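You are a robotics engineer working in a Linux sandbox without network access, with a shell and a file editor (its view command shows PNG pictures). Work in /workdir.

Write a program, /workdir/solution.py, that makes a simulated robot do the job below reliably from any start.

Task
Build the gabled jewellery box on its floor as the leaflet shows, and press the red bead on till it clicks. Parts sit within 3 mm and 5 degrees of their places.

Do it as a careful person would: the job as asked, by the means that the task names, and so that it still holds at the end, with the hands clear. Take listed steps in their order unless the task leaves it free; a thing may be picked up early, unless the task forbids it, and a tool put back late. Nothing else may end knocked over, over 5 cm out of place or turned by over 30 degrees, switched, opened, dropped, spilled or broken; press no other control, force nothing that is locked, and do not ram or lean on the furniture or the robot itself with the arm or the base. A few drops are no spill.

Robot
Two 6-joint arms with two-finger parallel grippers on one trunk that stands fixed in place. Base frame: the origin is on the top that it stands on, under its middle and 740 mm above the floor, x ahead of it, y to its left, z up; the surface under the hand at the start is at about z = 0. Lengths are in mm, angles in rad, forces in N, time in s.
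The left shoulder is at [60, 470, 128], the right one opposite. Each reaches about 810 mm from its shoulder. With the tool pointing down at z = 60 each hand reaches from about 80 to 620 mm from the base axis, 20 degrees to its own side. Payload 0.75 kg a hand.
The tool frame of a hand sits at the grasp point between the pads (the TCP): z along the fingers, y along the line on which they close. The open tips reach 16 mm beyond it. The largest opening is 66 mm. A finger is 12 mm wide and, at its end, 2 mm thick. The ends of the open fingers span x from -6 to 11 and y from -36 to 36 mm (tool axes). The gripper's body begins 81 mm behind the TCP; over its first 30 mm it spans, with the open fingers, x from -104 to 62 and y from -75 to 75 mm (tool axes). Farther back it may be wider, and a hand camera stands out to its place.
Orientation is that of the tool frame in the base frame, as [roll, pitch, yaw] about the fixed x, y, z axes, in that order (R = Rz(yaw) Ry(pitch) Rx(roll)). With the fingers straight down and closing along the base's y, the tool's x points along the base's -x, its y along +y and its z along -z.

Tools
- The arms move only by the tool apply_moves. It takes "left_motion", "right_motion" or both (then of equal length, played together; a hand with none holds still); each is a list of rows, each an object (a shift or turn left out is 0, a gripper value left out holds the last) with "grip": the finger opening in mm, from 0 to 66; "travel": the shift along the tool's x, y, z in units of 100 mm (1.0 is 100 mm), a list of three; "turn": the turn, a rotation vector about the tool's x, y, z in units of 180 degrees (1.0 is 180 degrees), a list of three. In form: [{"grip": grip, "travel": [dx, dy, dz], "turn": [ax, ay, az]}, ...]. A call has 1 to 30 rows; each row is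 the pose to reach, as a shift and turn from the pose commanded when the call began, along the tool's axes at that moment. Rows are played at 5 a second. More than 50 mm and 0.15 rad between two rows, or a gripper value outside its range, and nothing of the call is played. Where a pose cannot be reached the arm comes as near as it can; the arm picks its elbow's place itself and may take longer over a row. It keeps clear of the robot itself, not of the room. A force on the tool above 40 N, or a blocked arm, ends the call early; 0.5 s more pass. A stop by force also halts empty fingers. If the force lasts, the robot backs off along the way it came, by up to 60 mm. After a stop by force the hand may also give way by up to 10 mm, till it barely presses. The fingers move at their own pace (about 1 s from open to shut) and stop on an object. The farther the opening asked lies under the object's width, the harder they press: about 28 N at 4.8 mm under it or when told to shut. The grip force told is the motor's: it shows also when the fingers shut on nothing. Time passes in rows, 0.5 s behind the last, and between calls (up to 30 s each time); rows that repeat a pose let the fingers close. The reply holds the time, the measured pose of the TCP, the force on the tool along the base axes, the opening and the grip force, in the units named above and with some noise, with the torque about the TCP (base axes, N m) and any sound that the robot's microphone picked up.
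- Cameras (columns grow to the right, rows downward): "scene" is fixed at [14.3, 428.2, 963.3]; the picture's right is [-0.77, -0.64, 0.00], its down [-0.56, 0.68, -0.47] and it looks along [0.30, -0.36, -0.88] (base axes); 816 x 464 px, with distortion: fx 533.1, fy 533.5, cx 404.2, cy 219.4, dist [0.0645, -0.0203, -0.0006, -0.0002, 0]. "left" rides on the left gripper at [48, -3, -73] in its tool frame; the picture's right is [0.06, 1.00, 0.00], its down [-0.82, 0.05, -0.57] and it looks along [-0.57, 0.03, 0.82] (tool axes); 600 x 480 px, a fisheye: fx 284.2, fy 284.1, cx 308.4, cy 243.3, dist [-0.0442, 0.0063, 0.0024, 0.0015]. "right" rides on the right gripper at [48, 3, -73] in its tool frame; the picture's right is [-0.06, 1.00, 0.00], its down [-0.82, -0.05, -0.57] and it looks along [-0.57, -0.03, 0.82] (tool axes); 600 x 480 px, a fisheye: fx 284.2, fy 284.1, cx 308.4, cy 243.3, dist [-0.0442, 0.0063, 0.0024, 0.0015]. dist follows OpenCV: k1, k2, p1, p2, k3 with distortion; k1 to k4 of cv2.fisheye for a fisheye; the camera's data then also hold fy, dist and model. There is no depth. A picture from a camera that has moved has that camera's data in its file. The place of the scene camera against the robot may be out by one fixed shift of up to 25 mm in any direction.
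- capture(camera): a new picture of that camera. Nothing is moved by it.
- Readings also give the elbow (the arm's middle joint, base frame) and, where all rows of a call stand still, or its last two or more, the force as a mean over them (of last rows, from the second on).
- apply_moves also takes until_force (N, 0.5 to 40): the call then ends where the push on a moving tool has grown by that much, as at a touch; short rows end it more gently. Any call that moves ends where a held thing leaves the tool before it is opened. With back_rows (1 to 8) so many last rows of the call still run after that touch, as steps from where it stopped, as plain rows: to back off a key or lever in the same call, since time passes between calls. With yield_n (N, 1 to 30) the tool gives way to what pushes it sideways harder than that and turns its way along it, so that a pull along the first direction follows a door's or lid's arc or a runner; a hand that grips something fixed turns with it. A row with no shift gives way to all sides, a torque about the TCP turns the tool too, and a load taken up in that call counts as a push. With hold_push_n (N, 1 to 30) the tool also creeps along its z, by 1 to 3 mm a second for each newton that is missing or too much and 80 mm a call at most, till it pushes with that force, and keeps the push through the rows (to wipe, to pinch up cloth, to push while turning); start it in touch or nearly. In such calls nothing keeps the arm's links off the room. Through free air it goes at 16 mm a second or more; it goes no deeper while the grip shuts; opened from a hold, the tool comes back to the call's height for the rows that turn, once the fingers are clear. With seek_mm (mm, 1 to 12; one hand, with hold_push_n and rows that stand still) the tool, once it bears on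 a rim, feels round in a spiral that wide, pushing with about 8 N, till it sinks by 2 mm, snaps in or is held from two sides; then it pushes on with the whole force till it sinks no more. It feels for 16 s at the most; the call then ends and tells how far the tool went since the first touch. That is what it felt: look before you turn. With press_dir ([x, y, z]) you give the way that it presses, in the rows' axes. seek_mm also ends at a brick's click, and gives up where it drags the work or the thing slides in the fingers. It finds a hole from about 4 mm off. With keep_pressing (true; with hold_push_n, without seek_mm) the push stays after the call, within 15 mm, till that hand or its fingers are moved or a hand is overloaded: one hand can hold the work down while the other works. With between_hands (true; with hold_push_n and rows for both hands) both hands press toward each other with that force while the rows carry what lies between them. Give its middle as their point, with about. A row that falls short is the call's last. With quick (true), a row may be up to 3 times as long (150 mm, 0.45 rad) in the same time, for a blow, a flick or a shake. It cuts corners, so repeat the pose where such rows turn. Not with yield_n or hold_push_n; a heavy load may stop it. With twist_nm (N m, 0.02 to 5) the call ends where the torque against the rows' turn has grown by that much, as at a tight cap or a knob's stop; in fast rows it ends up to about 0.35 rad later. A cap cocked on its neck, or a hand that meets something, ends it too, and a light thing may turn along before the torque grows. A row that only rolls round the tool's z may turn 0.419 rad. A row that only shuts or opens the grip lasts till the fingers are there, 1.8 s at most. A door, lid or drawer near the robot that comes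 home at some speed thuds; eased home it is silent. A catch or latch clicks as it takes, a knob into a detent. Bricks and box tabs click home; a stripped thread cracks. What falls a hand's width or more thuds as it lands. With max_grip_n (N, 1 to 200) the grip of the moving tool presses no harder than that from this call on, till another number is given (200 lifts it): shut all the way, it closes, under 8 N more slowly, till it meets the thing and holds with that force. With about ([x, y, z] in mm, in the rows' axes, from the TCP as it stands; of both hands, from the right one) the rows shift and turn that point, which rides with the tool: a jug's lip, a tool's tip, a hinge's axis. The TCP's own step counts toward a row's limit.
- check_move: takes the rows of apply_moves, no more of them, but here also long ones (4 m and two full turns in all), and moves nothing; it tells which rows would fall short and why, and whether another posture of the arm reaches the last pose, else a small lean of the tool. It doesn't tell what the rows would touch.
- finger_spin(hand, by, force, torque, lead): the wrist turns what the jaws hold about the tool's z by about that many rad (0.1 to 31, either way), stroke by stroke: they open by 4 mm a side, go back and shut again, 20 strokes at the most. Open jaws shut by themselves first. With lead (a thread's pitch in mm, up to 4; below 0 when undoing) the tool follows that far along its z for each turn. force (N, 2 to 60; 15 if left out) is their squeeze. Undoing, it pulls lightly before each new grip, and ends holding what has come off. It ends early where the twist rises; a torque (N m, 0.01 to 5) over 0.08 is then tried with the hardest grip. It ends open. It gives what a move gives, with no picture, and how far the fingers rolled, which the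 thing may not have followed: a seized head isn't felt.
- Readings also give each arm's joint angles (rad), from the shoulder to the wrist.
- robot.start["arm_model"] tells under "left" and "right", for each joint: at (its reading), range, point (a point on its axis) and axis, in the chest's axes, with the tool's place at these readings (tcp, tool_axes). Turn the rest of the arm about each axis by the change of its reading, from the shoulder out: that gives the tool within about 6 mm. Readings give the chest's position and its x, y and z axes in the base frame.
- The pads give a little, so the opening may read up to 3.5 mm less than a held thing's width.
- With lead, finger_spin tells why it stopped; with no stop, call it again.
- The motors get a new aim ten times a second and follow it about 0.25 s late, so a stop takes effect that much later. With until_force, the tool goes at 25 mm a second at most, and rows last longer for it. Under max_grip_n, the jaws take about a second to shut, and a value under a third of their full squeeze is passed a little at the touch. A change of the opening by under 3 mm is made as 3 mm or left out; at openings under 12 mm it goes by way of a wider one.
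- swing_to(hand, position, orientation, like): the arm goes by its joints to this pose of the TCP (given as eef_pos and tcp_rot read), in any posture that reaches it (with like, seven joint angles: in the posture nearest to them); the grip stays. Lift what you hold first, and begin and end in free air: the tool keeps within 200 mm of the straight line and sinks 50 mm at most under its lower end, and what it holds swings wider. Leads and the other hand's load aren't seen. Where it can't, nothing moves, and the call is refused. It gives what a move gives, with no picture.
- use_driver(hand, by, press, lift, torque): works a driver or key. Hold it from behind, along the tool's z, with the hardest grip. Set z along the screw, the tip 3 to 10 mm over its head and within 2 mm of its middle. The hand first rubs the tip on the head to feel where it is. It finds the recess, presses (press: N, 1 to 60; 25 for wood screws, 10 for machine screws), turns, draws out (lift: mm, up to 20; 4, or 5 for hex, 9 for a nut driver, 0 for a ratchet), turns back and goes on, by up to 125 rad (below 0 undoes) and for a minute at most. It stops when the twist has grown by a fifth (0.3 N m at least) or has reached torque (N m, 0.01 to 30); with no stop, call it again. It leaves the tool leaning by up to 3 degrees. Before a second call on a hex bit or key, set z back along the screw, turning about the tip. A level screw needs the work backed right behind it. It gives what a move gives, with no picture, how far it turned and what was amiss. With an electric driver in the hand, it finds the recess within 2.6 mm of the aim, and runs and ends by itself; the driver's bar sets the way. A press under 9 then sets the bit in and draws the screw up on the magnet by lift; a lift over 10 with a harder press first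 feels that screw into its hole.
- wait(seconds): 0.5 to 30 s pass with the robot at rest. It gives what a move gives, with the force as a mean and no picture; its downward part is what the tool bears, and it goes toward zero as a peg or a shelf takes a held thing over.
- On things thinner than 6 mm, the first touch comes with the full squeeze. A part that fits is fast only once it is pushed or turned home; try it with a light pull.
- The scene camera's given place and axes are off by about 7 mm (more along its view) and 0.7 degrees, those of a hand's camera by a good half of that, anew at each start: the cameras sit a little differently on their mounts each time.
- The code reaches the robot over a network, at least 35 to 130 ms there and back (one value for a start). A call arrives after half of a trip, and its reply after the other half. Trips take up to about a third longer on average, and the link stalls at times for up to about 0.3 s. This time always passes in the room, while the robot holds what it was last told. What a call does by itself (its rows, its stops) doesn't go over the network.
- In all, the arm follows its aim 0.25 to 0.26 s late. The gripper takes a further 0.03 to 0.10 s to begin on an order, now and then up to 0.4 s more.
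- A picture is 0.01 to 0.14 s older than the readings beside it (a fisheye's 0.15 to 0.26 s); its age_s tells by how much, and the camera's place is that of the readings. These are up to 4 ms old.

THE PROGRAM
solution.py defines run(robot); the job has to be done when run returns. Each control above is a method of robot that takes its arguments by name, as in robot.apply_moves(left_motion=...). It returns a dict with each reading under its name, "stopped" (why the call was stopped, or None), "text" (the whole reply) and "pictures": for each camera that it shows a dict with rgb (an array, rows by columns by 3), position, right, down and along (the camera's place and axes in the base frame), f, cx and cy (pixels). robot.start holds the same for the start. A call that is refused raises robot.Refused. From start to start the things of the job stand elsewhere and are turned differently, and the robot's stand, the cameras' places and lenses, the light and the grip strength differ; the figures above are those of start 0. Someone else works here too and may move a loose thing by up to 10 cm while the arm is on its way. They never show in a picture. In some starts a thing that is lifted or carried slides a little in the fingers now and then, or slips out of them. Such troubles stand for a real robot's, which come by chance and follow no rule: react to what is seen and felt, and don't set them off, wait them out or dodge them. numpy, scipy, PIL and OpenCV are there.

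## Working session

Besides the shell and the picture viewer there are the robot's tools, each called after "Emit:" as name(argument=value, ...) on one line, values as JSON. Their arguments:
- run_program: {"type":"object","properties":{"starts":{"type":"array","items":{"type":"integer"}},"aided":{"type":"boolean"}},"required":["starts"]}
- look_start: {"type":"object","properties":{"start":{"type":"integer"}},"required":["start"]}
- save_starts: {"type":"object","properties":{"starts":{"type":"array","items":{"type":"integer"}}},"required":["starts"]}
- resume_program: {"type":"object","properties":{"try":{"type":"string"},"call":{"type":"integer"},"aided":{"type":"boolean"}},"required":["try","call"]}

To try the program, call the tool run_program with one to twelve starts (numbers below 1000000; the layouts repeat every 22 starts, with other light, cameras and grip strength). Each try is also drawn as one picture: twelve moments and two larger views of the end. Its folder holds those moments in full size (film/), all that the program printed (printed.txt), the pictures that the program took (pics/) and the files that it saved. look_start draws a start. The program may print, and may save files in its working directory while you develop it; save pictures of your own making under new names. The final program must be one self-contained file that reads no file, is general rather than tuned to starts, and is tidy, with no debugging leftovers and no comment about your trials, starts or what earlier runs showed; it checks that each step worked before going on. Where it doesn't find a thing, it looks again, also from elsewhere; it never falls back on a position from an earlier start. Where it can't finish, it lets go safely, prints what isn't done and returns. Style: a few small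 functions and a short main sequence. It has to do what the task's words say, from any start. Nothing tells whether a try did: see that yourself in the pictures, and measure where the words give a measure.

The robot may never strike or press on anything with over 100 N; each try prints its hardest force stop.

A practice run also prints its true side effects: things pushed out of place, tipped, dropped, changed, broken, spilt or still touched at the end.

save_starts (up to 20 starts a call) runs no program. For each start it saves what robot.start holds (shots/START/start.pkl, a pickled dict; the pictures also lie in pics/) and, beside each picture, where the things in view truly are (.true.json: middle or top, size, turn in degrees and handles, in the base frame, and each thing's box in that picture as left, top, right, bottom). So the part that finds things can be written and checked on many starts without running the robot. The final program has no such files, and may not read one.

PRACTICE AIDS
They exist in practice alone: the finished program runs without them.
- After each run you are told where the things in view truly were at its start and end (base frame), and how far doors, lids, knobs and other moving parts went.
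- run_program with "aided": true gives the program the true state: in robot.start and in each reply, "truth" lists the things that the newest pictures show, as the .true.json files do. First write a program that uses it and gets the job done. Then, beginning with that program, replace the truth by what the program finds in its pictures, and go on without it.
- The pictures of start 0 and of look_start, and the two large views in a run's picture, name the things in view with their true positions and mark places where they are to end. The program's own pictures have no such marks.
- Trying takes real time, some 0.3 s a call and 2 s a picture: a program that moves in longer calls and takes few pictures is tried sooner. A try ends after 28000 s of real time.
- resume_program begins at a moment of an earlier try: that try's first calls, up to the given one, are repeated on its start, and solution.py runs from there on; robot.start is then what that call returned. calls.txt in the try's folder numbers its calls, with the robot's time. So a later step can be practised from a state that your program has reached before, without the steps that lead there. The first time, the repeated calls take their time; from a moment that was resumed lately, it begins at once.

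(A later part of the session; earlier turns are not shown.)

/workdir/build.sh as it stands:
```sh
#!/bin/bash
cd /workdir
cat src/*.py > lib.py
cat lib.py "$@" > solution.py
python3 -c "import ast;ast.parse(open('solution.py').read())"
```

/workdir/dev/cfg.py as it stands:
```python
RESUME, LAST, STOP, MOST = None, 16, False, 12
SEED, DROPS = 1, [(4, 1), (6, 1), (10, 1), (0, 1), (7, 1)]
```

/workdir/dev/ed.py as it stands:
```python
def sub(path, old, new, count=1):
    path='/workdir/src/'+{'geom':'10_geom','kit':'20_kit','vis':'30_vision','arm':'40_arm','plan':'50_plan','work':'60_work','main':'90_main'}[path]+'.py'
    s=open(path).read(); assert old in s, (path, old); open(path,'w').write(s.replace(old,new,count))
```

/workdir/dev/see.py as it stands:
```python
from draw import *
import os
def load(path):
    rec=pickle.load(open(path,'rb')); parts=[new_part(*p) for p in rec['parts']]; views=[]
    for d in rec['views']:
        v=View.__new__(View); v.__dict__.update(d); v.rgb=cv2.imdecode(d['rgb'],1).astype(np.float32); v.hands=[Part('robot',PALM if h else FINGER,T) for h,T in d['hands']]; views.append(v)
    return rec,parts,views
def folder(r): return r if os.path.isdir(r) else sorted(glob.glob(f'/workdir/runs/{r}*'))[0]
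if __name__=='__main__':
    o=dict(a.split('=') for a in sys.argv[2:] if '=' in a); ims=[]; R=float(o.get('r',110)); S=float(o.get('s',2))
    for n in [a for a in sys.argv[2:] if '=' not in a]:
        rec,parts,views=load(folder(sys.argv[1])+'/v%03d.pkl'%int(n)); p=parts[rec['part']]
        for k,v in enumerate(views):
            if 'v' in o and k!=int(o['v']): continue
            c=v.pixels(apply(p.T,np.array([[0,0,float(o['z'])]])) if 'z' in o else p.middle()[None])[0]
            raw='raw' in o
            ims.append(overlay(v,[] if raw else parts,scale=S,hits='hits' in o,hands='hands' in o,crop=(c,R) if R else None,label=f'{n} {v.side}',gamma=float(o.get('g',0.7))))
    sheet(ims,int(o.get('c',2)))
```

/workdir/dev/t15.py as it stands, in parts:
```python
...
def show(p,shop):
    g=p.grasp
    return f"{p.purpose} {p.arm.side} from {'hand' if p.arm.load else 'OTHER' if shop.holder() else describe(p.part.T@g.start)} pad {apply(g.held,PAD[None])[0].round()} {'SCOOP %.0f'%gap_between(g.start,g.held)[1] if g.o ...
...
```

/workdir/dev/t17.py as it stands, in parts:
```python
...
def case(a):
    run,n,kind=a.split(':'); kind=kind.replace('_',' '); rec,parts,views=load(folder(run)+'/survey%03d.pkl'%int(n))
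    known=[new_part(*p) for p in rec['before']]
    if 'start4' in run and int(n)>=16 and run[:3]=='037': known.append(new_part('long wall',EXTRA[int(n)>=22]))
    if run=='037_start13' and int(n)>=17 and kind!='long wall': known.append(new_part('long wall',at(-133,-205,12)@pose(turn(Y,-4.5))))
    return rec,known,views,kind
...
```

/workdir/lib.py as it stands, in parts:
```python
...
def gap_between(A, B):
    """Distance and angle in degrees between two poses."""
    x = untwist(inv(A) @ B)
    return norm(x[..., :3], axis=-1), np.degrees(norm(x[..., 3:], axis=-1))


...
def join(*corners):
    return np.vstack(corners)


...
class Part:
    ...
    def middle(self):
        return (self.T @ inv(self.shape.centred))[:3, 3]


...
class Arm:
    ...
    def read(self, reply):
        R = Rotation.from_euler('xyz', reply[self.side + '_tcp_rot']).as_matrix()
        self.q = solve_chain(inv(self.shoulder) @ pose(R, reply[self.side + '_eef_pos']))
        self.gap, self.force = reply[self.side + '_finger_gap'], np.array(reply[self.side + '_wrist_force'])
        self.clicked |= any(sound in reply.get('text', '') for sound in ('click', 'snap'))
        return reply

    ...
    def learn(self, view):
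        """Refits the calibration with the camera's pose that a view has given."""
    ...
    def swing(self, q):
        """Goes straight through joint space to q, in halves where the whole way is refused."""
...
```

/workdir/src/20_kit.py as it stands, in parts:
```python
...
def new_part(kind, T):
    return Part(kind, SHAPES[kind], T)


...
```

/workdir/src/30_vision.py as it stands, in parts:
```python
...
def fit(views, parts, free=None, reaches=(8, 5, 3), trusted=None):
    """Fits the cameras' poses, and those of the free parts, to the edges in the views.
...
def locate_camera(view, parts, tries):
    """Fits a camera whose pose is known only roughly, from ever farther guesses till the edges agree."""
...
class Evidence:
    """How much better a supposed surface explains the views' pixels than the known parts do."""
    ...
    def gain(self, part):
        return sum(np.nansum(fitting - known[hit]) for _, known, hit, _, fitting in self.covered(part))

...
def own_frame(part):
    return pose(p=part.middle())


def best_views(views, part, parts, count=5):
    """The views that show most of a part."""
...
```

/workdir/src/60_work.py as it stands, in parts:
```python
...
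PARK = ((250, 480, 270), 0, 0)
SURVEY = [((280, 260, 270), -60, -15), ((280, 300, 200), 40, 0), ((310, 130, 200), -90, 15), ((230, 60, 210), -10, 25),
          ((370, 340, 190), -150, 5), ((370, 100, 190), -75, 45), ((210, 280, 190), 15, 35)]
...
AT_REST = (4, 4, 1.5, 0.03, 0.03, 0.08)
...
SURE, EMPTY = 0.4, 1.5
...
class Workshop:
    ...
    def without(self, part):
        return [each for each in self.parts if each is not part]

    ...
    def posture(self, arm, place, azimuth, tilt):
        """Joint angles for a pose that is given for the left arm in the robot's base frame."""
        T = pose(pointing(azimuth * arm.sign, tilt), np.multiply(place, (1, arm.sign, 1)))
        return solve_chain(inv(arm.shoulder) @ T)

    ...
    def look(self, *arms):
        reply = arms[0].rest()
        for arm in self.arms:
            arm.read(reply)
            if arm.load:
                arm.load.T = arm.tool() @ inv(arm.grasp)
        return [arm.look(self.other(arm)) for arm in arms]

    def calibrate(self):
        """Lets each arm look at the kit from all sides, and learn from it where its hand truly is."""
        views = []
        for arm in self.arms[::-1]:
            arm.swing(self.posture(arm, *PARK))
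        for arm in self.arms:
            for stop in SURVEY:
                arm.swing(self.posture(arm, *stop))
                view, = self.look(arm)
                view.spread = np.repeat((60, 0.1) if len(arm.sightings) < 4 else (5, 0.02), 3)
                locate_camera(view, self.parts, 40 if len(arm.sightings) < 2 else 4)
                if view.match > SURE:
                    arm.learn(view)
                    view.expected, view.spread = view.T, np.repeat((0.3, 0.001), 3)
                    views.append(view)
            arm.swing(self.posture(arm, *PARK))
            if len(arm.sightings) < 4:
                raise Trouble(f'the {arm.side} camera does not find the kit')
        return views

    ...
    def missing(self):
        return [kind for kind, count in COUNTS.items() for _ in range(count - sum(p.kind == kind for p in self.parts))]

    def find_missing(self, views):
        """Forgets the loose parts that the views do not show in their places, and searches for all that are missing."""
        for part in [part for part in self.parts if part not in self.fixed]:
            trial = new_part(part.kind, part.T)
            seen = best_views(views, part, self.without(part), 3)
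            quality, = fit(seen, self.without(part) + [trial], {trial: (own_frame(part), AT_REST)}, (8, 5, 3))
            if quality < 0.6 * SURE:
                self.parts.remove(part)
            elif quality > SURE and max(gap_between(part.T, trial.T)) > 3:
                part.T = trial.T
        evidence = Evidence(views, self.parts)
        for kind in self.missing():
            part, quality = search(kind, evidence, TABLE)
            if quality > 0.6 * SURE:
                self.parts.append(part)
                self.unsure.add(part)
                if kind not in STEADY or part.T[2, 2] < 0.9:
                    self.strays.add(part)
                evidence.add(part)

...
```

```bash
cd /workdir/dev && export OMP_NUM_THREADS=1 && python3 - <<'E'
from ed import sub
sub('work','''        for arm in self.arms:
            for stop in SURVEY:
                arm.swing(self.posture(arm, *stop))
                view, = self.look(arm)
                view.spread = np.repeat((60, 0.1) if len(arm.sightings) < 4 else (5, 0.02), 3)
                locate_camera(view, self.parts, 40 if len(arm.sightings) < 2 else 4)
                if view.match > SURE:
                    arm.learn(view)
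                    view.expected, view.spread = view.T, np.repeat((0.3, 0.001), 3)
                    views.append(view)
            arm.swing(self.posture(arm, *PARK))
''','''        for arm in self.arms:
            for k, (place, azimuth, tilt) in enumerate(SURVEY * 2):
                if len(arm.sightings) < len(SURVEY):
                    with contextlib.suppress(Trouble):
                        arm.swing(self.posture(arm, place + 25 * Z * (k // len(SURVEY)), azimuth, tilt))
                        views += self.sight_kit(arm)
            arm.swing(self.posture(arm, *PARK))
''')
sub('work','''    def calibrate(self):''','''    def sight_kit(self, arm):
        """Lets an arm learn from one picture of the kit; gives the view if it has."""
        view, = self.look(arm)
        view.spread = np.repeat((60, 0.1) if len(arm.sightings) < 4 else (5, 0.02), 3)
        locate_camera(view, self.parts, 40 if len(arm.sightings) < 2 else 4)
        if view.match < SURE:
            return []
        arm.learn(view)
        view.expected, view.spread = view.T, np.repeat((0.3, 0.001), 3)
        return [view]

    def calibrate(self):''')
s=open('/workdir/src/60_work.py').read()
a=s.index("    def find_missing"); b=s.index("        evidence = Evidence(views, self.parts)")
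s=s[:a]+'''    def revise(self, part, views):
        """Follows a loose part that has shifted a little, and forgets a part that the views do not show."""
        others, trial = self.without(part), new_part(part.kind, part.T)
        views = best_views(views, part, others, 3)
        quality, = fit(views, others + [trial], {trial: (own_frame(part), AT_REST)}, (8, 5, 3))
        if part in self.fixed:
            if quality < 0.5 * SURE and Evidence(views, others).gain(part) < -300:
                self.fixed.remove(part)
                self.parts.remove(part)
        elif quality < 0.6 * SURE:
            self.parts.remove(part)
        elif quality > SURE and max(gap_between(part.T, trial.T)) > 3:
            part.T = trial.T

    def find_missing(self, views):
        """Checks the known parts against the views, and searches for all that are missing."""
        for part in self.parts[2:]:
            self.revise(part, views)
'''+s[b:]
open('/workdir/src/60_work.py','w').write(s)
E
sed -i 's/^RESUME.*/RESUME, LAST, STOP, MOST = None, 16, False, 30/' cfg.py; cd .. && ./build.sh dev/cfg.py dev/hook.py && cd dev && cat > t25.py <<'E'
from see import *
for a in sys.argv[1:]:
    run,n=a.split(':'); rec,parts,views=load(folder(run)+'/survey%03d.pkl'%int(n)); out=[]
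    for part in parts[2:]:
        if 'fixed' in rec and parts.index(part) not in rec['fixed']: continue
        if 'fixed' not in rec and np.abs(part.middle()[:2]).max()>90: continue
        others=[p for p in parts if p is not part]; trial=new_part(part.kind,part.T); vs=best_views(views,part,others,3)
        q,=fit(vs,others+[trial],{trial:(own_frame(part),AT_REST)},(8,5,3)); out.append('%s %.2f/%.0f'%(part.kind,q,Evidence(vs,others).gain(part)))
    print(a,' | '.join(out),flush=True)
E
(python3 t25.py 026_start13:130 030_start1:116 030_start1:240 030_start1:257 030_start2:79 > /tmp/o1 2>&1 & (timeout 560 python3 mock.py 11 7 > /tmp/o2 2>&1); wait); cat /tmp/o1 /tmp/o2; grep -E "STEP|TROUBLE|found" /tmp/mock/log.txt | cut -c1-170
```

```text
026_start13:130 post 0.54/365 | post 0.74/786 | post 0.55/951 | post 0.81/1475 | long wall 0.00/-1 | long wall 0.91/3859 | short wall 0.77/1683 | short wall 0.29/522 | gable 0.71/1363 | gable 0.84/1850 | frame 0.83/26270 | insert 0.00/0
030_start1:116 post 0.66/593 | post 0.76/1001 | post 0.77/833 | long wall 0.85/3929 | long wall 0.74/4125 | short wall 0.71/2466 | short wall 0.71/1139 | insert 0.92/6859 | post 0.74/1203
030_start1:240 post 0.07/-709 | post 0.14/-388 | post 0.51/772 | long wall 0.95/2909 | long wall 0.22/-2472 | short wall 0.24/2081 | short wall 0.29/-381 | insert 0.91/8466 | post 0.08/-305
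030_start1:257 post 0.02/-845 | post 0.07/-276 | post 0.54/635 | long wall 0.81/6383 | long wall 0.08/1202 | short wall 0.53/4022 | short wall 0.11/333 | insert 0.64/-3281 | post 0.05/141
030_start2:79 post 0.69/1431 | post 0.76/1016 | post 0.74/1100 | post 0.68/1696 | long wall 0.86/4975 | long wall 0.73/4938 | short wall 0.68/3629
FAILED 1 KeyError('right_ft_torque')
```

```bash
cd /workdir/dev && export OMP_NUM_THREADS=1 && sed -i '/^MOVES = \[\]/d; /^wrap(Arm, .moved./d' hook.py && cd .. && ./build.sh dev/cfg.py dev/hook.py && cd dev && (timeout 550 python3 mock.py 11 16 > /tmp/o2 2>&1); cat /tmp/o2; grep -E "STEP|TROUBLE|found|PLAN" /tmp/mock/log.txt | cut -c1-170
```

```text
  46    43 found 1 frame[73 240 24][0.0 -0.0 1.0] insert[61 -207 38][0.0 -0.0 1.0] panel[-36 240 25][0.0 -0.0 1.0] panel[-175 195 23][-0.2 -0.0 1.0] beam[-230 -228 17][-0
  46    43 STEP 0 post
  46    43 PLAN seat post left from [-79 382 60] az-90 t60 pad [0 0 52]  -> [41 -80 64] az-90 t60 cost 0.10 cpu 115
  83    68 STEP 1 post
  83    68 PLAN seat post left from [-21 382 60] az0 t45 pad [0 0 52]  -> [-41 -80 64] az-90 t45 cost 0.17 cpu 132
 125    97 STEP 2 post
 125    97 PLAN seat post left from [37 382 60] az-90 t50 pad [0 0 64]  -> [41 80 64] az-0 t50 cost 0.15 cpu 155
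 167   126 STEP 3 post
 167   126 PLAN seat post left from [95 382 60] az90 t20 pad [0 0 52]  -> [-41 80 64] az-90 t20 cost 0.30 cpu 174
 208   153 STEP 4 long wall
 208   153 PLAN seat long wall right from [-75 -205 50] az90 t30 pad [0 0 60]  -> [41 0 66] az90 t30 cost 0.00 cpu 197
 265   185 STEP 5 long wall
 265   185 PLAN seat long wall right from [-133 -205 50] az90 t5 pad [0 0 60]  -> [-41 0 66] az90 t5 cost 0.00 cpu 224
 322   218 STEP 6 short wall
 322   218 PLAN seat short wall right from [-75 -352 50] az-90 t15 pad [0 0 60]  -> [0 80 66] az-0 t15 cost 1.12 cpu 255
 382   250 STEP 7 short wall
 382   250 PLAN seat short wall right from [-133 -352 50] az-90 t25 pad [0 0 60]  -> [0 -80 66] az-0 t25 cost 1.32 cpu 293
 437   278 STEP 8 insert
 451   293 PLAN seat insert right from [61 -207 38] az122 t5 pad [0 0 42]  -> [0 0 54] az90 t5 cost 0.20 cpu 334
 511   325 STEP 9 frame
 525   341 PLAN seat frame left from [73 240 24] az-90 t40 pad [0 0 19]  -> [0 0 116] az-90 t40 cost 0.00 cpu 383
 564   364 STEP 10 gable
 564   364 PLAN seat gable right from [-5 -352 44] az-90 t60 pad [0 0 28]  -> [0 62 138] az-0 t60 cost 0.65 cpu 410
 609   392 STEP 11 gable
 609   392 PLAN seat gable right from [70 -352 44] az0 t0 pad [0 0 28]  -> [0 -62 138] az0 t0 cost 0.47 cpu 434
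 653   419 STEP 12 panel
 677   442 PLAN put down panel left from [-36 240 25] az-180 t10 pad [3 0 16]  -> [-5 225 24] az30 t10 cost 0.66 cpu 486
 695   451 PLAN seat panel right from [-5 225 24] az30 t55 pad [3 0 16]  -> [34 -0 143] az-0 t10 cost 0.43 cpu 492
 753   498 PLAN seat panel right from [35 -1 136] az-1 t23 pad [3 0 16]  -> [34 -0 143] az-0 t30 cost 0.01 cpu 528
 783   521 PLAN seat panel right from [35 -1 136] az-1 t23 pad [3 0 16]  -> [34 -0 143] az-0 t30 cost 0.01 cpu 543
```

```bash
awk '$1>=695 && $1<=760' /tmp/mock/log.txt | cut -c1-170
```

```text
 695   451   v127 panel q0.97 d0.0/0.0  0.94/0.2
 695   451 PLAN seat panel right from [-5 225 24] az30 t55 pad [3 0 16]  -> [34 -0 143] az-0 t10 cost 0.43 cpu 492
 697   453     grip r 34.0 gap 34.0 moved [0.0 0.0 0.0][0.0 0.0 0.0]
 701   458   v128 panel q0.97 d0.1/0.0  0.94/0.0
 702   458     slide r miss [-0.2 0.3 -1.1][-0.0 0.0 0.0] F [0 0 0] gap 34.0
 703   459     slide r miss [0.1 -0.0 -0.0][-0.0 0.0 -0.0] F [0 0 0] gap 34.0
 704   459     grip r 0 gap 19.8 moved [0.0 -0.0 -0.0][-0.0 0.0 0.0]
 705   460     slide r miss [-0.0 0.0 0.2][0.0 -0.0 0.0] F [0 0 0] gap 19.8
 708   466   watch [128 172 181] az-120 t65
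 711   466   v129 panel q0.97 d1.0/0.1 OFF [0.3 0.5 29.1][0.1 0.1 -0.1] 0.88/1.1 0.95/1.2
 715   469   v130 panel q0.97 d0.1/0.0 OFF [-1.1 -1.3 17.7][0.0 0.0 0.0] 0.90/1.2 0.94/1.2
 719   472   v131 panel q0.96 d0.1/0.0 OFF [-0.6 -0.7 7.0][0.4 -0.2 0.0] 0.88/1.2 0.94/1.2
 723   474   v132 panel q0.96 d0.6/0.0 OFF [-0.3 -0.3 5.2][0.5 -0.3 0.0] 0.92/1.2 0.93/1.5
 724   475     sink [-0.0 -0.0 -10.2] F [0 0 0]
 727   476   v133 panel q0.96 d0.4/0.1 OFF [-0.5 -0.5 -4.3][0.5 -0.3 0.1] 0.91/1.4 0.94/1.8
 728   477     sink [0.8 0.8 -5.2] F [0 0 0]
 731   477   v134 panel q0.96 d0.1/0.0 OFF [0.2 0.2 -5.9][0.9 -0.5 0.2] 0.92/1.4 0.94/1.9
 732   482     stir [0.4 0.5 -0.0] F [0 0 0]
 735   483   v135 panel q0.95 d0.1/0.0 OFF [1.3 -2.1 -15.7][-0.1 0.1 -0.1] 0.91/1.4 0.94/1.9
 736   483     grip r 34.0 gap 34.0 moved [0.0 0.0 0.0][0.0 0.0 0.0]
 737   484     slide r miss [-0.4 -0.1 5.2][0.6 -0.3 -0.1] F [0 0 0] gap 34.0
 740   484   v136 panel q0.86 d8.4/0.1 OFF [1.3 -2.0 -16.1][-0.0 -0.0 -0.1] 0.84/1.0 0.94/1.3
 742   486     grip r 66 gap 66.0 moved [-0.0 0.0 -0.0][-0.0 0.0 -0.0]
 753   498   v137 panel q0.48 d6.5/7.2 OFF [0.9 -2.6 -14.1][-0.3 7.2 -0.3] 0.84/1.5 0.81/1.9 0.79/2.7
 753   498 PLAN seat panel right from [35 -1 136] az-1 t23 pad [3 0 16]  -> [34 -0 143] az-0 t30 cost 0.01 cpu 528
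 754   498     grip r 34.0 gap 34.0 moved [-0.0 0.0 -0.0][0.0 0.0 -0.0]
 758   503   v138 panel q0.96 d1.4/6.7 OFF [1.0 -2.6 -15.5][0.0 0.6 -0.1] 0.93/1.4
 759   503     slide r miss [-0.1 0.4 -0.3][-0.0 -0.0 0.0] F [0 0 0] gap 34.0
 760   503     slide r miss [0.1 -0.1 -0.3][-0.0 0.0 -0.0] F [0 0 0] gap 34.0
```

Emit:
run_program(starts=[10,11,14,17])

```text
start 10: the program ran to its end; ended at 1249 s after 989 calls; force stops 0; side effects: none; picture: runs/038_start10/film.png
truly, at the start (base frame, mm): grooved post middle [434.0, 312.0, 60.0], turned -90.0 degrees; grooved post middle [376.0, 312.0, 60.0], turned -90.0 degrees; grooved post middle [318.0, 312.0, 60.0], turned -90.0 degrees; grooved post middle [260.0, 312.0, 60.0], turned -90.0 degrees; long wall middle [264.0, -275.0, 50.0], turned -90.0 degrees; short wall middle [264.0, -422.0, 50.0], turned -90.0 degrees; long wall middle [206.0, -275.0, 50.0], turned -90.0 degrees; short wall middle [206.0, -422.0, 50.0], turned -90.0 degrees; ring insert middle [381.0, -256.0, 38.0], turned -9.0 degrees; eaves frame middle [412.0, 170.0, 24.0], turned -90.0 degrees; pointed gable middle [334.0, -422.0, 45.0], turned -90.0 degrees; pointed gable middle [409.0, -422.0, 45.0], turned -90.0 degrees; roof panel middle [303.0, 170.0, 25.0], turned -90.0 degrees; roof panel middle [190.0, 122.0, 25.0], turned 96.0 degrees; ridge beam middle [150.0, -54.0, 20.0], turned -144.0 degrees; ridge bead middle [199.0, 347.0, 20.0], turned -81.0 degrees
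truly, at the end (base frame, mm): grooved post middle [298.0, 10.0, 64.0], turned 90.0 degrees; grooved post middle [380.0, 10.0, 64.0], turned 0.0 degrees; grooved post middle [297.0, -150.0, 64.0], turned -178.0 degrees; grooved post middle [380.0, -150.0, 64.0], turned -91.0 degrees; short wall middle [339.0, 10.0, 66.0], turned 179.0 degrees; long wall middle [298.0, -69.0, 66.0], turned -90.0 degrees; short wall middle [338.0, -150.0, 66.0], turned -1.0 degrees; eaves frame middle [339.0, -70.0, 116.0], turned -90.0 degrees; pointed gable middle [339.0, -8.0, 137.0], turned 0.0 degrees; pointed gable middle [339.0, -132.0, 137.0], turned 0.0 degrees; roof panel middle [373.0, -70.0, 143.0], turned 90.0 degrees; roof panel middle [304.0, -71.0, 143.0], turned -90.0 degrees; ridge beam middle [338.0, -70.0, 170.0], turned -90.0 degrees; ridge bead middle [338.0, -70.0, 179.0], turned -16.0 degrees; beech block middle [234.0, -645.0, 14.0], turned -90.0 degrees; stain bottle middle [114.0, -632.0, 39.0], turned -90.0 degrees
bead: the left arm fell short
The box is built and its bead is pressed on.
calls 989 1249.2

start 11: the program ran to its end; ended at 1291 s after 1030 calls; force stops 0; side effects: none; picture: runs/038_start11/film.png
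truly, at the start (base frame, mm): grooved post middle [434.0, 312.0, 60.0], turned -90.0 degrees; grooved post middle [376.0, 312.0, 60.0], turned -90.0 degrees; grooved post middle [318.0, 312.0, 60.0], turned -90.0 degrees; grooved post middle [260.0, 312.0, 60.0], turned -90.0 degrees; long wall middle [264.0, -275.0, 50.0], turned -90.0 degrees; short wall middle [264.0, -422.0, 50.0], turned -90.0 degrees; long wall middle [206.0, -275.0, 50.0], turned -90.0 degrees; short wall middle [206.0, -422.0, 50.0], turned -90.0 degrees; ring insert middle [400.0, -277.0, 38.0], turned 122.0 degrees; eaves frame middle [412.0, 170.0, 24.0], turned -90.0 degrees; pointed gable middle [334.0, -422.0, 45.0], turned -90.0 degrees; pointed gable middle [409.0, -422.0, 45.0], turned -90.0 degrees; roof panel middle [303.0, 170.0, 25.0], turned -90.0 degrees; roof panel middle [164.0, 125.0, 23.0], turned 81.0 degrees; ridge beam middle [109.0, -298.0, 17.0], turned 140.0 degrees; ridge bead middle [186.0, -3.0, 20.0], turned 129.0 degrees
truly, at the end (base frame, mm): grooved post middle [298.0, 9.0, 64.0], turned 90.0 degrees; grooved post middle [379.0, 9.0, 64.0], turned 2.0 degrees; grooved post middle [298.0, -151.0, 64.0], turned -179.0 degrees; grooved post middle [380.0, -151.0, 64.0], turned -90.0 degrees; short wall middle [338.0, 9.0, 66.0], turned 0.0 degrees; long wall middle [298.0, -71.0, 66.0], turned -90.0 degrees; short wall middle [340.0, -151.0, 66.0], turned 0.0 degrees; eaves frame middle [339.0, -71.0, 116.0], turned -90.0 degrees; pointed gable middle [339.0, -134.0, 137.0], turned 0.0 degrees; roof panel middle [373.0, -70.0, 143.0], turned 90.0 degrees; roof panel middle [304.0, -71.0, 143.0], turned -90.0 degrees; ridge beam middle [338.0, -73.0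, 170.0], turned -90.0 degrees; ridge bead middle [338.0, -73.0, 180.0], turned 161.0 degrees; beech block middle [234.0, -645.0, 14.0], turned -90.0 degrees; stain bottle middle [114.0, -632.0, 39.0], turned -90.0 degrees; wax brush middle [119.0, -712.0, 45.0], turned -90.0 degrees
bead: the bead is not where it was
bead: the bead is not where it was
bead: the bead is not where it was
The box is built and its bead is pressed on.
calls 1029 1291.3

start 14: the program ran to its end; ended at 2366 s after 1658 calls; force stops 0; side effects: none; picture: runs/038_start14/film.png
truly, at the start (base frame, mm): grooved post middle [434.0, 312.0, 60.0], turned -90.0 degrees; grooved post middle [376.0, 312.0, 60.0], turned -90.0 degrees; grooved post middle [318.0, 312.0, 60.0], turned -90.0 degrees; grooved post middle [260.0, 312.0, 60.0], turned -90.0 degrees; long wall middle [264.0, -275.0, 50.0], turned -90.0 degrees; short wall middle [264.0, -422.0, 50.0], turned -90.0 degrees; long wall middle [206.0, -275.0, 50.0], turned -90.0 degrees; short wall middle [206.0, -422.0, 50.0], turned -90.0 degrees; ring insert middle [384.0, -266.0, 38.0], turned -134.0 degrees; eaves frame middle [412.0, 170.0, 24.0], turned -90.0 degrees; pointed gable middle [334.0, -422.0, 45.0], turned -90.0 degrees; pointed gable middle [409.0, -422.0, 45.0], turned -90.0 degrees; roof panel middle [303.0, 170.0, 25.0], turned -90.0 degrees; roof panel middle [204.0, 132.0, 25.0], turned -75.0 degrees; ridge beam middle [101.0, -307.0, 11.0], turned 130.0 degrees; ridge bead middle [120.0, 41.0, 8.0], turned -101.0 degrees
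truly, at the end (base frame, mm): grooved post middle [297.0, 9.0, 64.0], turned 90.0 degrees; grooved post middle [379.0, 9.0, 64.0], turned 0.0 degrees; grooved post middle [298.0, -151.0, 64.0], turned -180.0 degrees; grooved post middle [381.0, -150.0, 64.0], turned -90.0 degrees; short wall middle [338.0, 9.0, 66.0], turned 1.0 degrees; long wall middle [298.0, -71.0, 66.0], turned -89.0 degrees; short wall middle [340.0, -151.0, 66.0], turned 1.0 degrees; eaves frame middle [339.0, -71.0, 116.0], turned -89.0 degrees; pointed gable middle [340.0, -133.0, 137.0], turned 1.0 degrees; pointed gable middle [338.0, -8.0, 137.0], turned -180.0 degrees; roof panel middle [374.0, -70.0, 143.0], turned 91.0 degrees; roof panel middle [304.0, -71.0, 143.0], turned -89.0 degrees; ridge beam middle [339.0, -71.0, 170.0], turned 90.0 degrees; ridge bead middle [339.0, -71.0, 180.0], turned -68.0 degrees; beech block middle [234.0, -645.0, 14.0], turned -90.0 degrees; stain bottle middle [114.0, -632.0, 39.0], turned -90.0 degrees
bead: the bead is not where it was
bead: the bead is not where it was
bead: the bead is not where it was
bead: the bead is not where it was
bead: the bead is not where it was
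bead: the bead is not where it was
bead: the bead has moved
bead: the bead is not where it was
bead: the bead is not where it was
bead: the bead is not where it was
bead: the bead is not where it was
bead: the bead is not where it was
bead: the bead is not where it was
bead: the bead is not where it was
bead: the bead is not where it was
bead: the bead is not where it was
FAILED 1657 Enough()

start 17: the program ran to its end; ended at 1456 s after 1115 calls; force stops 0; side effects: none; picture: runs/038_start17/film.png
truly, at the start (base frame, mm): grooved post middle [434.0, 312.0, 60.0], turned -90.0 degrees; grooved post middle [376.0, 312.0, 60.0], turned -90.0 degrees; grooved post middle [318.0, 312.0, 60.0], turned -90.0 degrees; grooved post middle [260.0, 312.0, 60.0], turned -90.0 degrees; long wall middle [264.0, -275.0, 50.0], turned -90.0 degrees; short wall middle [264.0, -422.0, 50.0], turned -90.0 degrees; long wall middle [206.0, -275.0, 50.0], turned -90.0 degrees; short wall middle [206.0, -422.0, 50.0], turned -90.0 degrees; ring insert middle [366.0, -257.0, 38.0], turned 83.0 degrees; eaves frame middle [412.0, 170.0, 24.0], turned -90.0 degrees; pointed gable middle [334.0, -422.0, 45.0], turned -90.0 degrees; pointed gable middle [409.0, -422.0, 45.0], turned -90.0 degrees; roof panel middle [303.0, 170.0, 25.0], turned -90.0 degrees; roof panel middle [154.0, 144.0, 23.0], turned -177.0 degrees; ridge beam middle [123.0, -195.0, 17.0], turned -56.0 degrees; ridge bead middle [122.0, 269.0, 8.0], turned -135.0 degrees
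truly, at the end (base frame, mm): grooved post middle [297.0, 9.0, 64.0], turned 90.0 degrees; grooved post middle [379.0, 10.0, 64.0], turned 0.0 degrees; grooved post middle [297.0, -151.0, 64.0], turned 180.0 degrees; grooved post middle [379.0, -151.0, 64.0], turned -90.0 degrees; short wall middle [338.0, 10.0, 66.0], turned 0.0 degrees; long wall middle [298.0, -71.0, 66.0], turned -90.0 degrees; short wall middle [339.0, -151.0, 66.0], turned 0.0 degrees; eaves frame middle [338.0, -71.0, 116.0], turned -90.0 degrees; pointed gable middle [338.0, -133.0, 137.0], turned 0.0 degrees; pointed gable middle [337.0, -9.0, 137.0], turned -180.0 degrees; roof panel middle [303.0, -71.0, 143.0], turned -90.0 degrees; roof panel middle [372.0, -72.0, 143.0], turned 90.0 degrees; ridge beam middle [338.0, -71.0, 170.0], turned -90.0 degrees; ridge bead middle [338.0, -71.0, 180.0], turned 128.0 degrees; beech block middle [234.0, -645.0, 14.0], turned -90.0 degrees; stain bottle middle [114.0, -632.0, 39.0], turned -90.0 degrees
panel: the right arm cannot swing on: it found no way there; nothing moved
bead: the bead is not where it was
bead: the bead is not where it was
The box is built and its bead is pressed on.
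calls 1106 1456.3
```

```bash
cd /workdir; for s in 10 11; do echo == $s; SKIP="grip|slide" W=170 dev/lg 038_start$s 15; done
```

```text
== 10
922 STEP 15 bead
934 v175 INSPECT q0.75 [-140.4 417.1 20.2] up [0.00 -0.00 1.00] gain [685] cpu 313
934 PLAN seat bead left from [-140 417 20] az22 t40 pad [0 0 10]  -> [0 0 178] az-90 t40 cost 1.56 cpu 313
938 v176 q0.65 d0.4/0.3  0.73/0.5
940 >> apply_moves None left hand out of reach, approached as far as the arm can: row 1 (row 1: the arm would meet the robot's body; short by 12.0 mm and 0.017 rad) | lef
941 PLAN seat bead left from [-140 417 20] az-158 t45 pad [0 0 9]  -> [0 0 178] az-90 t45 cost 1.63 cpu 314
946 v177 q0.41 d0.8/0.3  0.55/0.5
953 watch [-165 -92 257] az30 t55
956 v178 q0.55 d0.3/0.3 [-4.6 -1.4 28.2][0.6 0.2 -0.8] 0.66/0.6 0.77/0.4
960 v179 q0.42 d0.2/0.0 [4.6 -0.7 16.4][-0.3 -0.1 0.9] 0.70/0.5 0.81/0.4
964 v180 q0.52 d0.2/0.0 [0.4 1.0 5.9][0.0 0.2 0.8] 0.70/0.6 0.80/0.4
965 sink [-0.0 -0.0 -10.9] F [2 -3 2]
968 v181 q0.37 d0.7/3.9 [-0.6 1.2 -0.1][3.6 -0.1 0.8] 0.66/0.5 0.72/0.5
969 stir [0.3 -0.6 -0.5] F [1 -1 1]
972 v182 q0.40 d0.5/0.5 [-1.0 0.9 -5.2][4.4 0.1 0.6] 0.64/0.4 0.72/0.3
974 bear 6 F [-1 2 2] moved [0.6 0.4 -2.6][0.4 -0.1 -0.1] gap 14.4 False
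976 bear 10 F [4 -4 12] moved [-0.1 0.1 -0.6][-0.0 0.2 0.1] gap 14.4 False
977 >> apply_moves None left joints allow a turn about the tool's z of: [2.094, -3.84] | heard: snap
978 bear 14 F [-0 -1 13] moved [0.3 -0.1 -0.8][-0.0 0.0 0.0] gap 14.4 True
980 bear 8 F [-1 2 8] moved [0.1 0.1 0.2][-0.0 0.1 0.0] gap 14.4 True
982 bear 2 F [-0 0 3] moved [0.1 0.2 0.2][0.1 -0.1 0.0] gap 14.4 True
985 v183 q0.33 d0.2/0.0 [-0.7 1.3 -8.9][4.9 0.2 0.6] 0.64/0.7 0.75/0.5
987 STEP 16 end
== 11
852 STEP 15 bead
866 v159 INSPECT q0.79 [-153.2 67.4 20.4] up [0.00 -0.00 1.00] gain [791] cpu 295
866 PLAN seat bead right from [-153 67 20] az81 t5 pad [0 0 10]  -> [0 0 178] az90 t5 cost 1.23 cpu 295
871 v160 q0.71 d0.4/0.3  0.86/0.3
878 watch [-183 149 247] az-40 t65
881 v161 q0.49 d1.3/0.1 [1.4 0.4 32.3][0.5 -0.3 -0.1] 0.75/0.4 0.80/0.8
885 v162 q0.35 d0.1/0.0 [-1.2 2.8 11.6][-0.3 0.4 0.1] 0.63/0.3 0.75/0.6
889 v163 q0.32 d0.1/0.0 [1.7 -0.3 1.9][-0.4 0.4 0.1] 0.68/0.6 0.79/0.7
893 v164 q0.31 d0.1/0.0 [-0.3 0.0 1.7][-0.5 0.5 0.1] 0.69/0.3 0.78/0.7
894 sink [-0.0 -0.0 -6.7] F [3 5 1]
897 v165 q0.26 d0.4/0.7 [0.0 0.2 -5.5][0.1 0.7 0.1] 0.64/0.3 0.75/0.5
899 bear 6 F [4 5 5] moved [0.7 0.4 -2.6][0.3 -0.2 -0.1] gap 14.9 False
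901 bear 10 F [-3 -4 2] moved [-0.2 -0.5 -0.0][-0.2 0.1 0.0] gap 14.9 False
903 bear 14 F [0 -0 15] moved [0.1 -0.4 -1.5][-0.1 0.1 0.3] gap 14.9 False
905 bear 18 F [-2 -3 16] moved [-0.1 -0.3 -0.1][-0.2 0.1 0.0] gap 14.9 False
907 bear 22 F [-2 -0 23] moved [0.1 -0.2 -0.1][-0.1 -0.0 -0.0] gap 14.9 False
909 bear 25 F [3 2 30] moved [-0.2 -0.3 -0.2][0.0 0.0 -0.1] gap 14.9 False
911 bear 28 F [1 2 28] moved [0.0 0.1 -0.0][0.1 0.1 0.0] gap 14.9 False
913 bear 30 F [-2 -3 26] moved [0.1 0.0 0.0][0.0 -0.1 -0.0] gap 14.9 False
915 bear 32 F [2 4 36] moved [0.0 -0.1 -0.1][-0.0 -0.0 0.0] gap 14.9 False
917 bear 8 F [2 3 9] moved [-0.1 0.6 0.6][0.1 0.0 0.1] gap 14.9 False
919 bear 2 F [-1 -0 -0] moved [-0.2 1.0 0.5][0.3 -0.1 -0.0] gap 14.9 False
922 v166 q-1.00 d0.0/0.0 [0.1 0.6 -9.1][0.4 0.6 0.3] 0.65/1.1 0.73/0.5
927 v167 q0.42 d3.4/0.2 [0.2 0.1 -7.3][0.2 0.1 0.0] 0.76/0.6 0.77/0.5
939 v168 q0.64 d2.0/0.3 [0.1 0.2 -8.4][-0.3 -0.1 0.0] 0.77/0.6 0.85/0.5 0.76/0.6
939 PLAN seat bead right from [1 -0 181] az89 t15 pad [0 0 9]  -> [0 0 178] az90 t15 cost 0.58 cpu 312
943 v169 q-1.00 d0.0/0.0 [0.1 0.2 -8.4][-0.3 -0.1 0.0] 0.76/0.7
943 TROUBLE Lost('the bead is not where it was') locate <- locate <- reach_for <- take <- carry_out [-91 549 268] [1 -1 237]
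953 v170 q0.53 d2.0/0.2 [0.0 0.2 -8.5][-0.2 -0.1 0.0] 0.83/0.8 0.85/0.6 0.76/0.9
953 PLAN seat bead right from [1 -0 180] az89 t15 pad [0 0 9]  -> [0 0 178] az90 t15 cost 0.61 cpu 317
957 v171 q0.29 d0.6/0.1 [0.2 0.7 -8.6][-0.2 -0.1 0.0] 0.77/0.9
961 watch [-148 121 215] az-40 t65
964 v172 q-1.00 d0.0/0.0 [-1.8 0.2 -8.7][-0.2 0.0 0.3] 0.68/0.8 0.70/0.4
964 TROUBLE Lost('the bead is not where it was') locate <- locate <- measure <- put_in <- carry_out [-84 69 228] [-1 1 192]
971 v173 q-1.00 d0.0/0.0 [-1.6 -0.5 -7.9][-0.2 0.0 0.3] 0.61/0.5 0.61/0.5
971 TROUBLE Lost('the bead is not where it was') locate <- locate <- measure <- examine <- make_sure [-26 136 278] [-1 -0 193]
979 v174 q0.25 d1.5/3.6 [-1.6 -2.3 -5.7][-3.8 -0.0 0.3] 0.62/1.0 0.63/0.9
979 EXAMINED pad [1 -1 10] change 1.1/3.6
979 PLAN seat bead right from hand pad [1 -1 10]  -> [0 0 178] az90 t19 cost 0.00 cpu 326
983 watch [-149 119 218] az-40 t65
986 v175 q0.26 d0.7/0.5 [-0.1 -0.8 -5.1][-4.1 -0.1 0.3] 0.69/0.9 0.72/0.6
988 bear 6 F [-1 -1 1] moved [-0.7 -1.2 -2.7][-0.3 0.3 0.1] gap 14.9 False
990 bear 10 F [-2 -2 9] moved [0.6 0.3 -1.0][-0.2 -0.4 0.1] gap 14.9 False
992 bear 14 F [2 2 15] moved [0.1 0.0 -3.0][-0.4 0.2 -0.1] gap 14.3 False
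994 bear 18 F [-2 -1 15] moved [-0.1 -0.1 -0.1][-0.0 -0.0 0.1] gap 14.3 False
996 bear 22 F [-2 -1 22] moved [-0.0 -0.3 -0.2][-0.1 0.1 0.0] gap 14.3 False
998 bear 25 F [3 1 27] moved [-0.1 0.1 -0.1][0.1 0.1 0.0] gap 14.3 False
1000 bear 28 F [-0 -0 27] moved [0.2 0.0 0.1][0.1 -0.1 -0.0] gap 14.3 False
1002 bear 30 F [1 2 30] moved [-0.0 -0.1 -0.1][-0.1 -0.0 -0.0] gap 14.3 False
1004 bear 32 F [1 0 32] moved [0.0 -0.1 -0.0][-0.0 -0.0 0.0] gap 14.3 False
1006 bear 8 F [0 1 11] moved [-0.2 0.6 0.4][-0.0 0.1 0.1] gap 14.3 False
1008 bear 2 F [-0 1 3] moved [0.1 0.4 0.4][0.2 0.1 -0.1] gap 14.3 False
1011 v176 q-1.00 d0.0/0.0 [-0.3 -1.4 -11.4][-4.9 0.3 0.5] 0.70/1.0 0.71/0.6
1016 v177 q0.41 d2.2/0.1 [-0.2 -0.3 -8.4][0.0 0.1 0.0] 0.75/1.0 0.73/0.7
1028 v178 q0.44 d2.1/0.3 [-0.3 -0.2 -8.4][-0.3 -0.1 0.0] 0.83/1.2 0.79/0.8 0.77/1.3
1028 STEP 16 end
```

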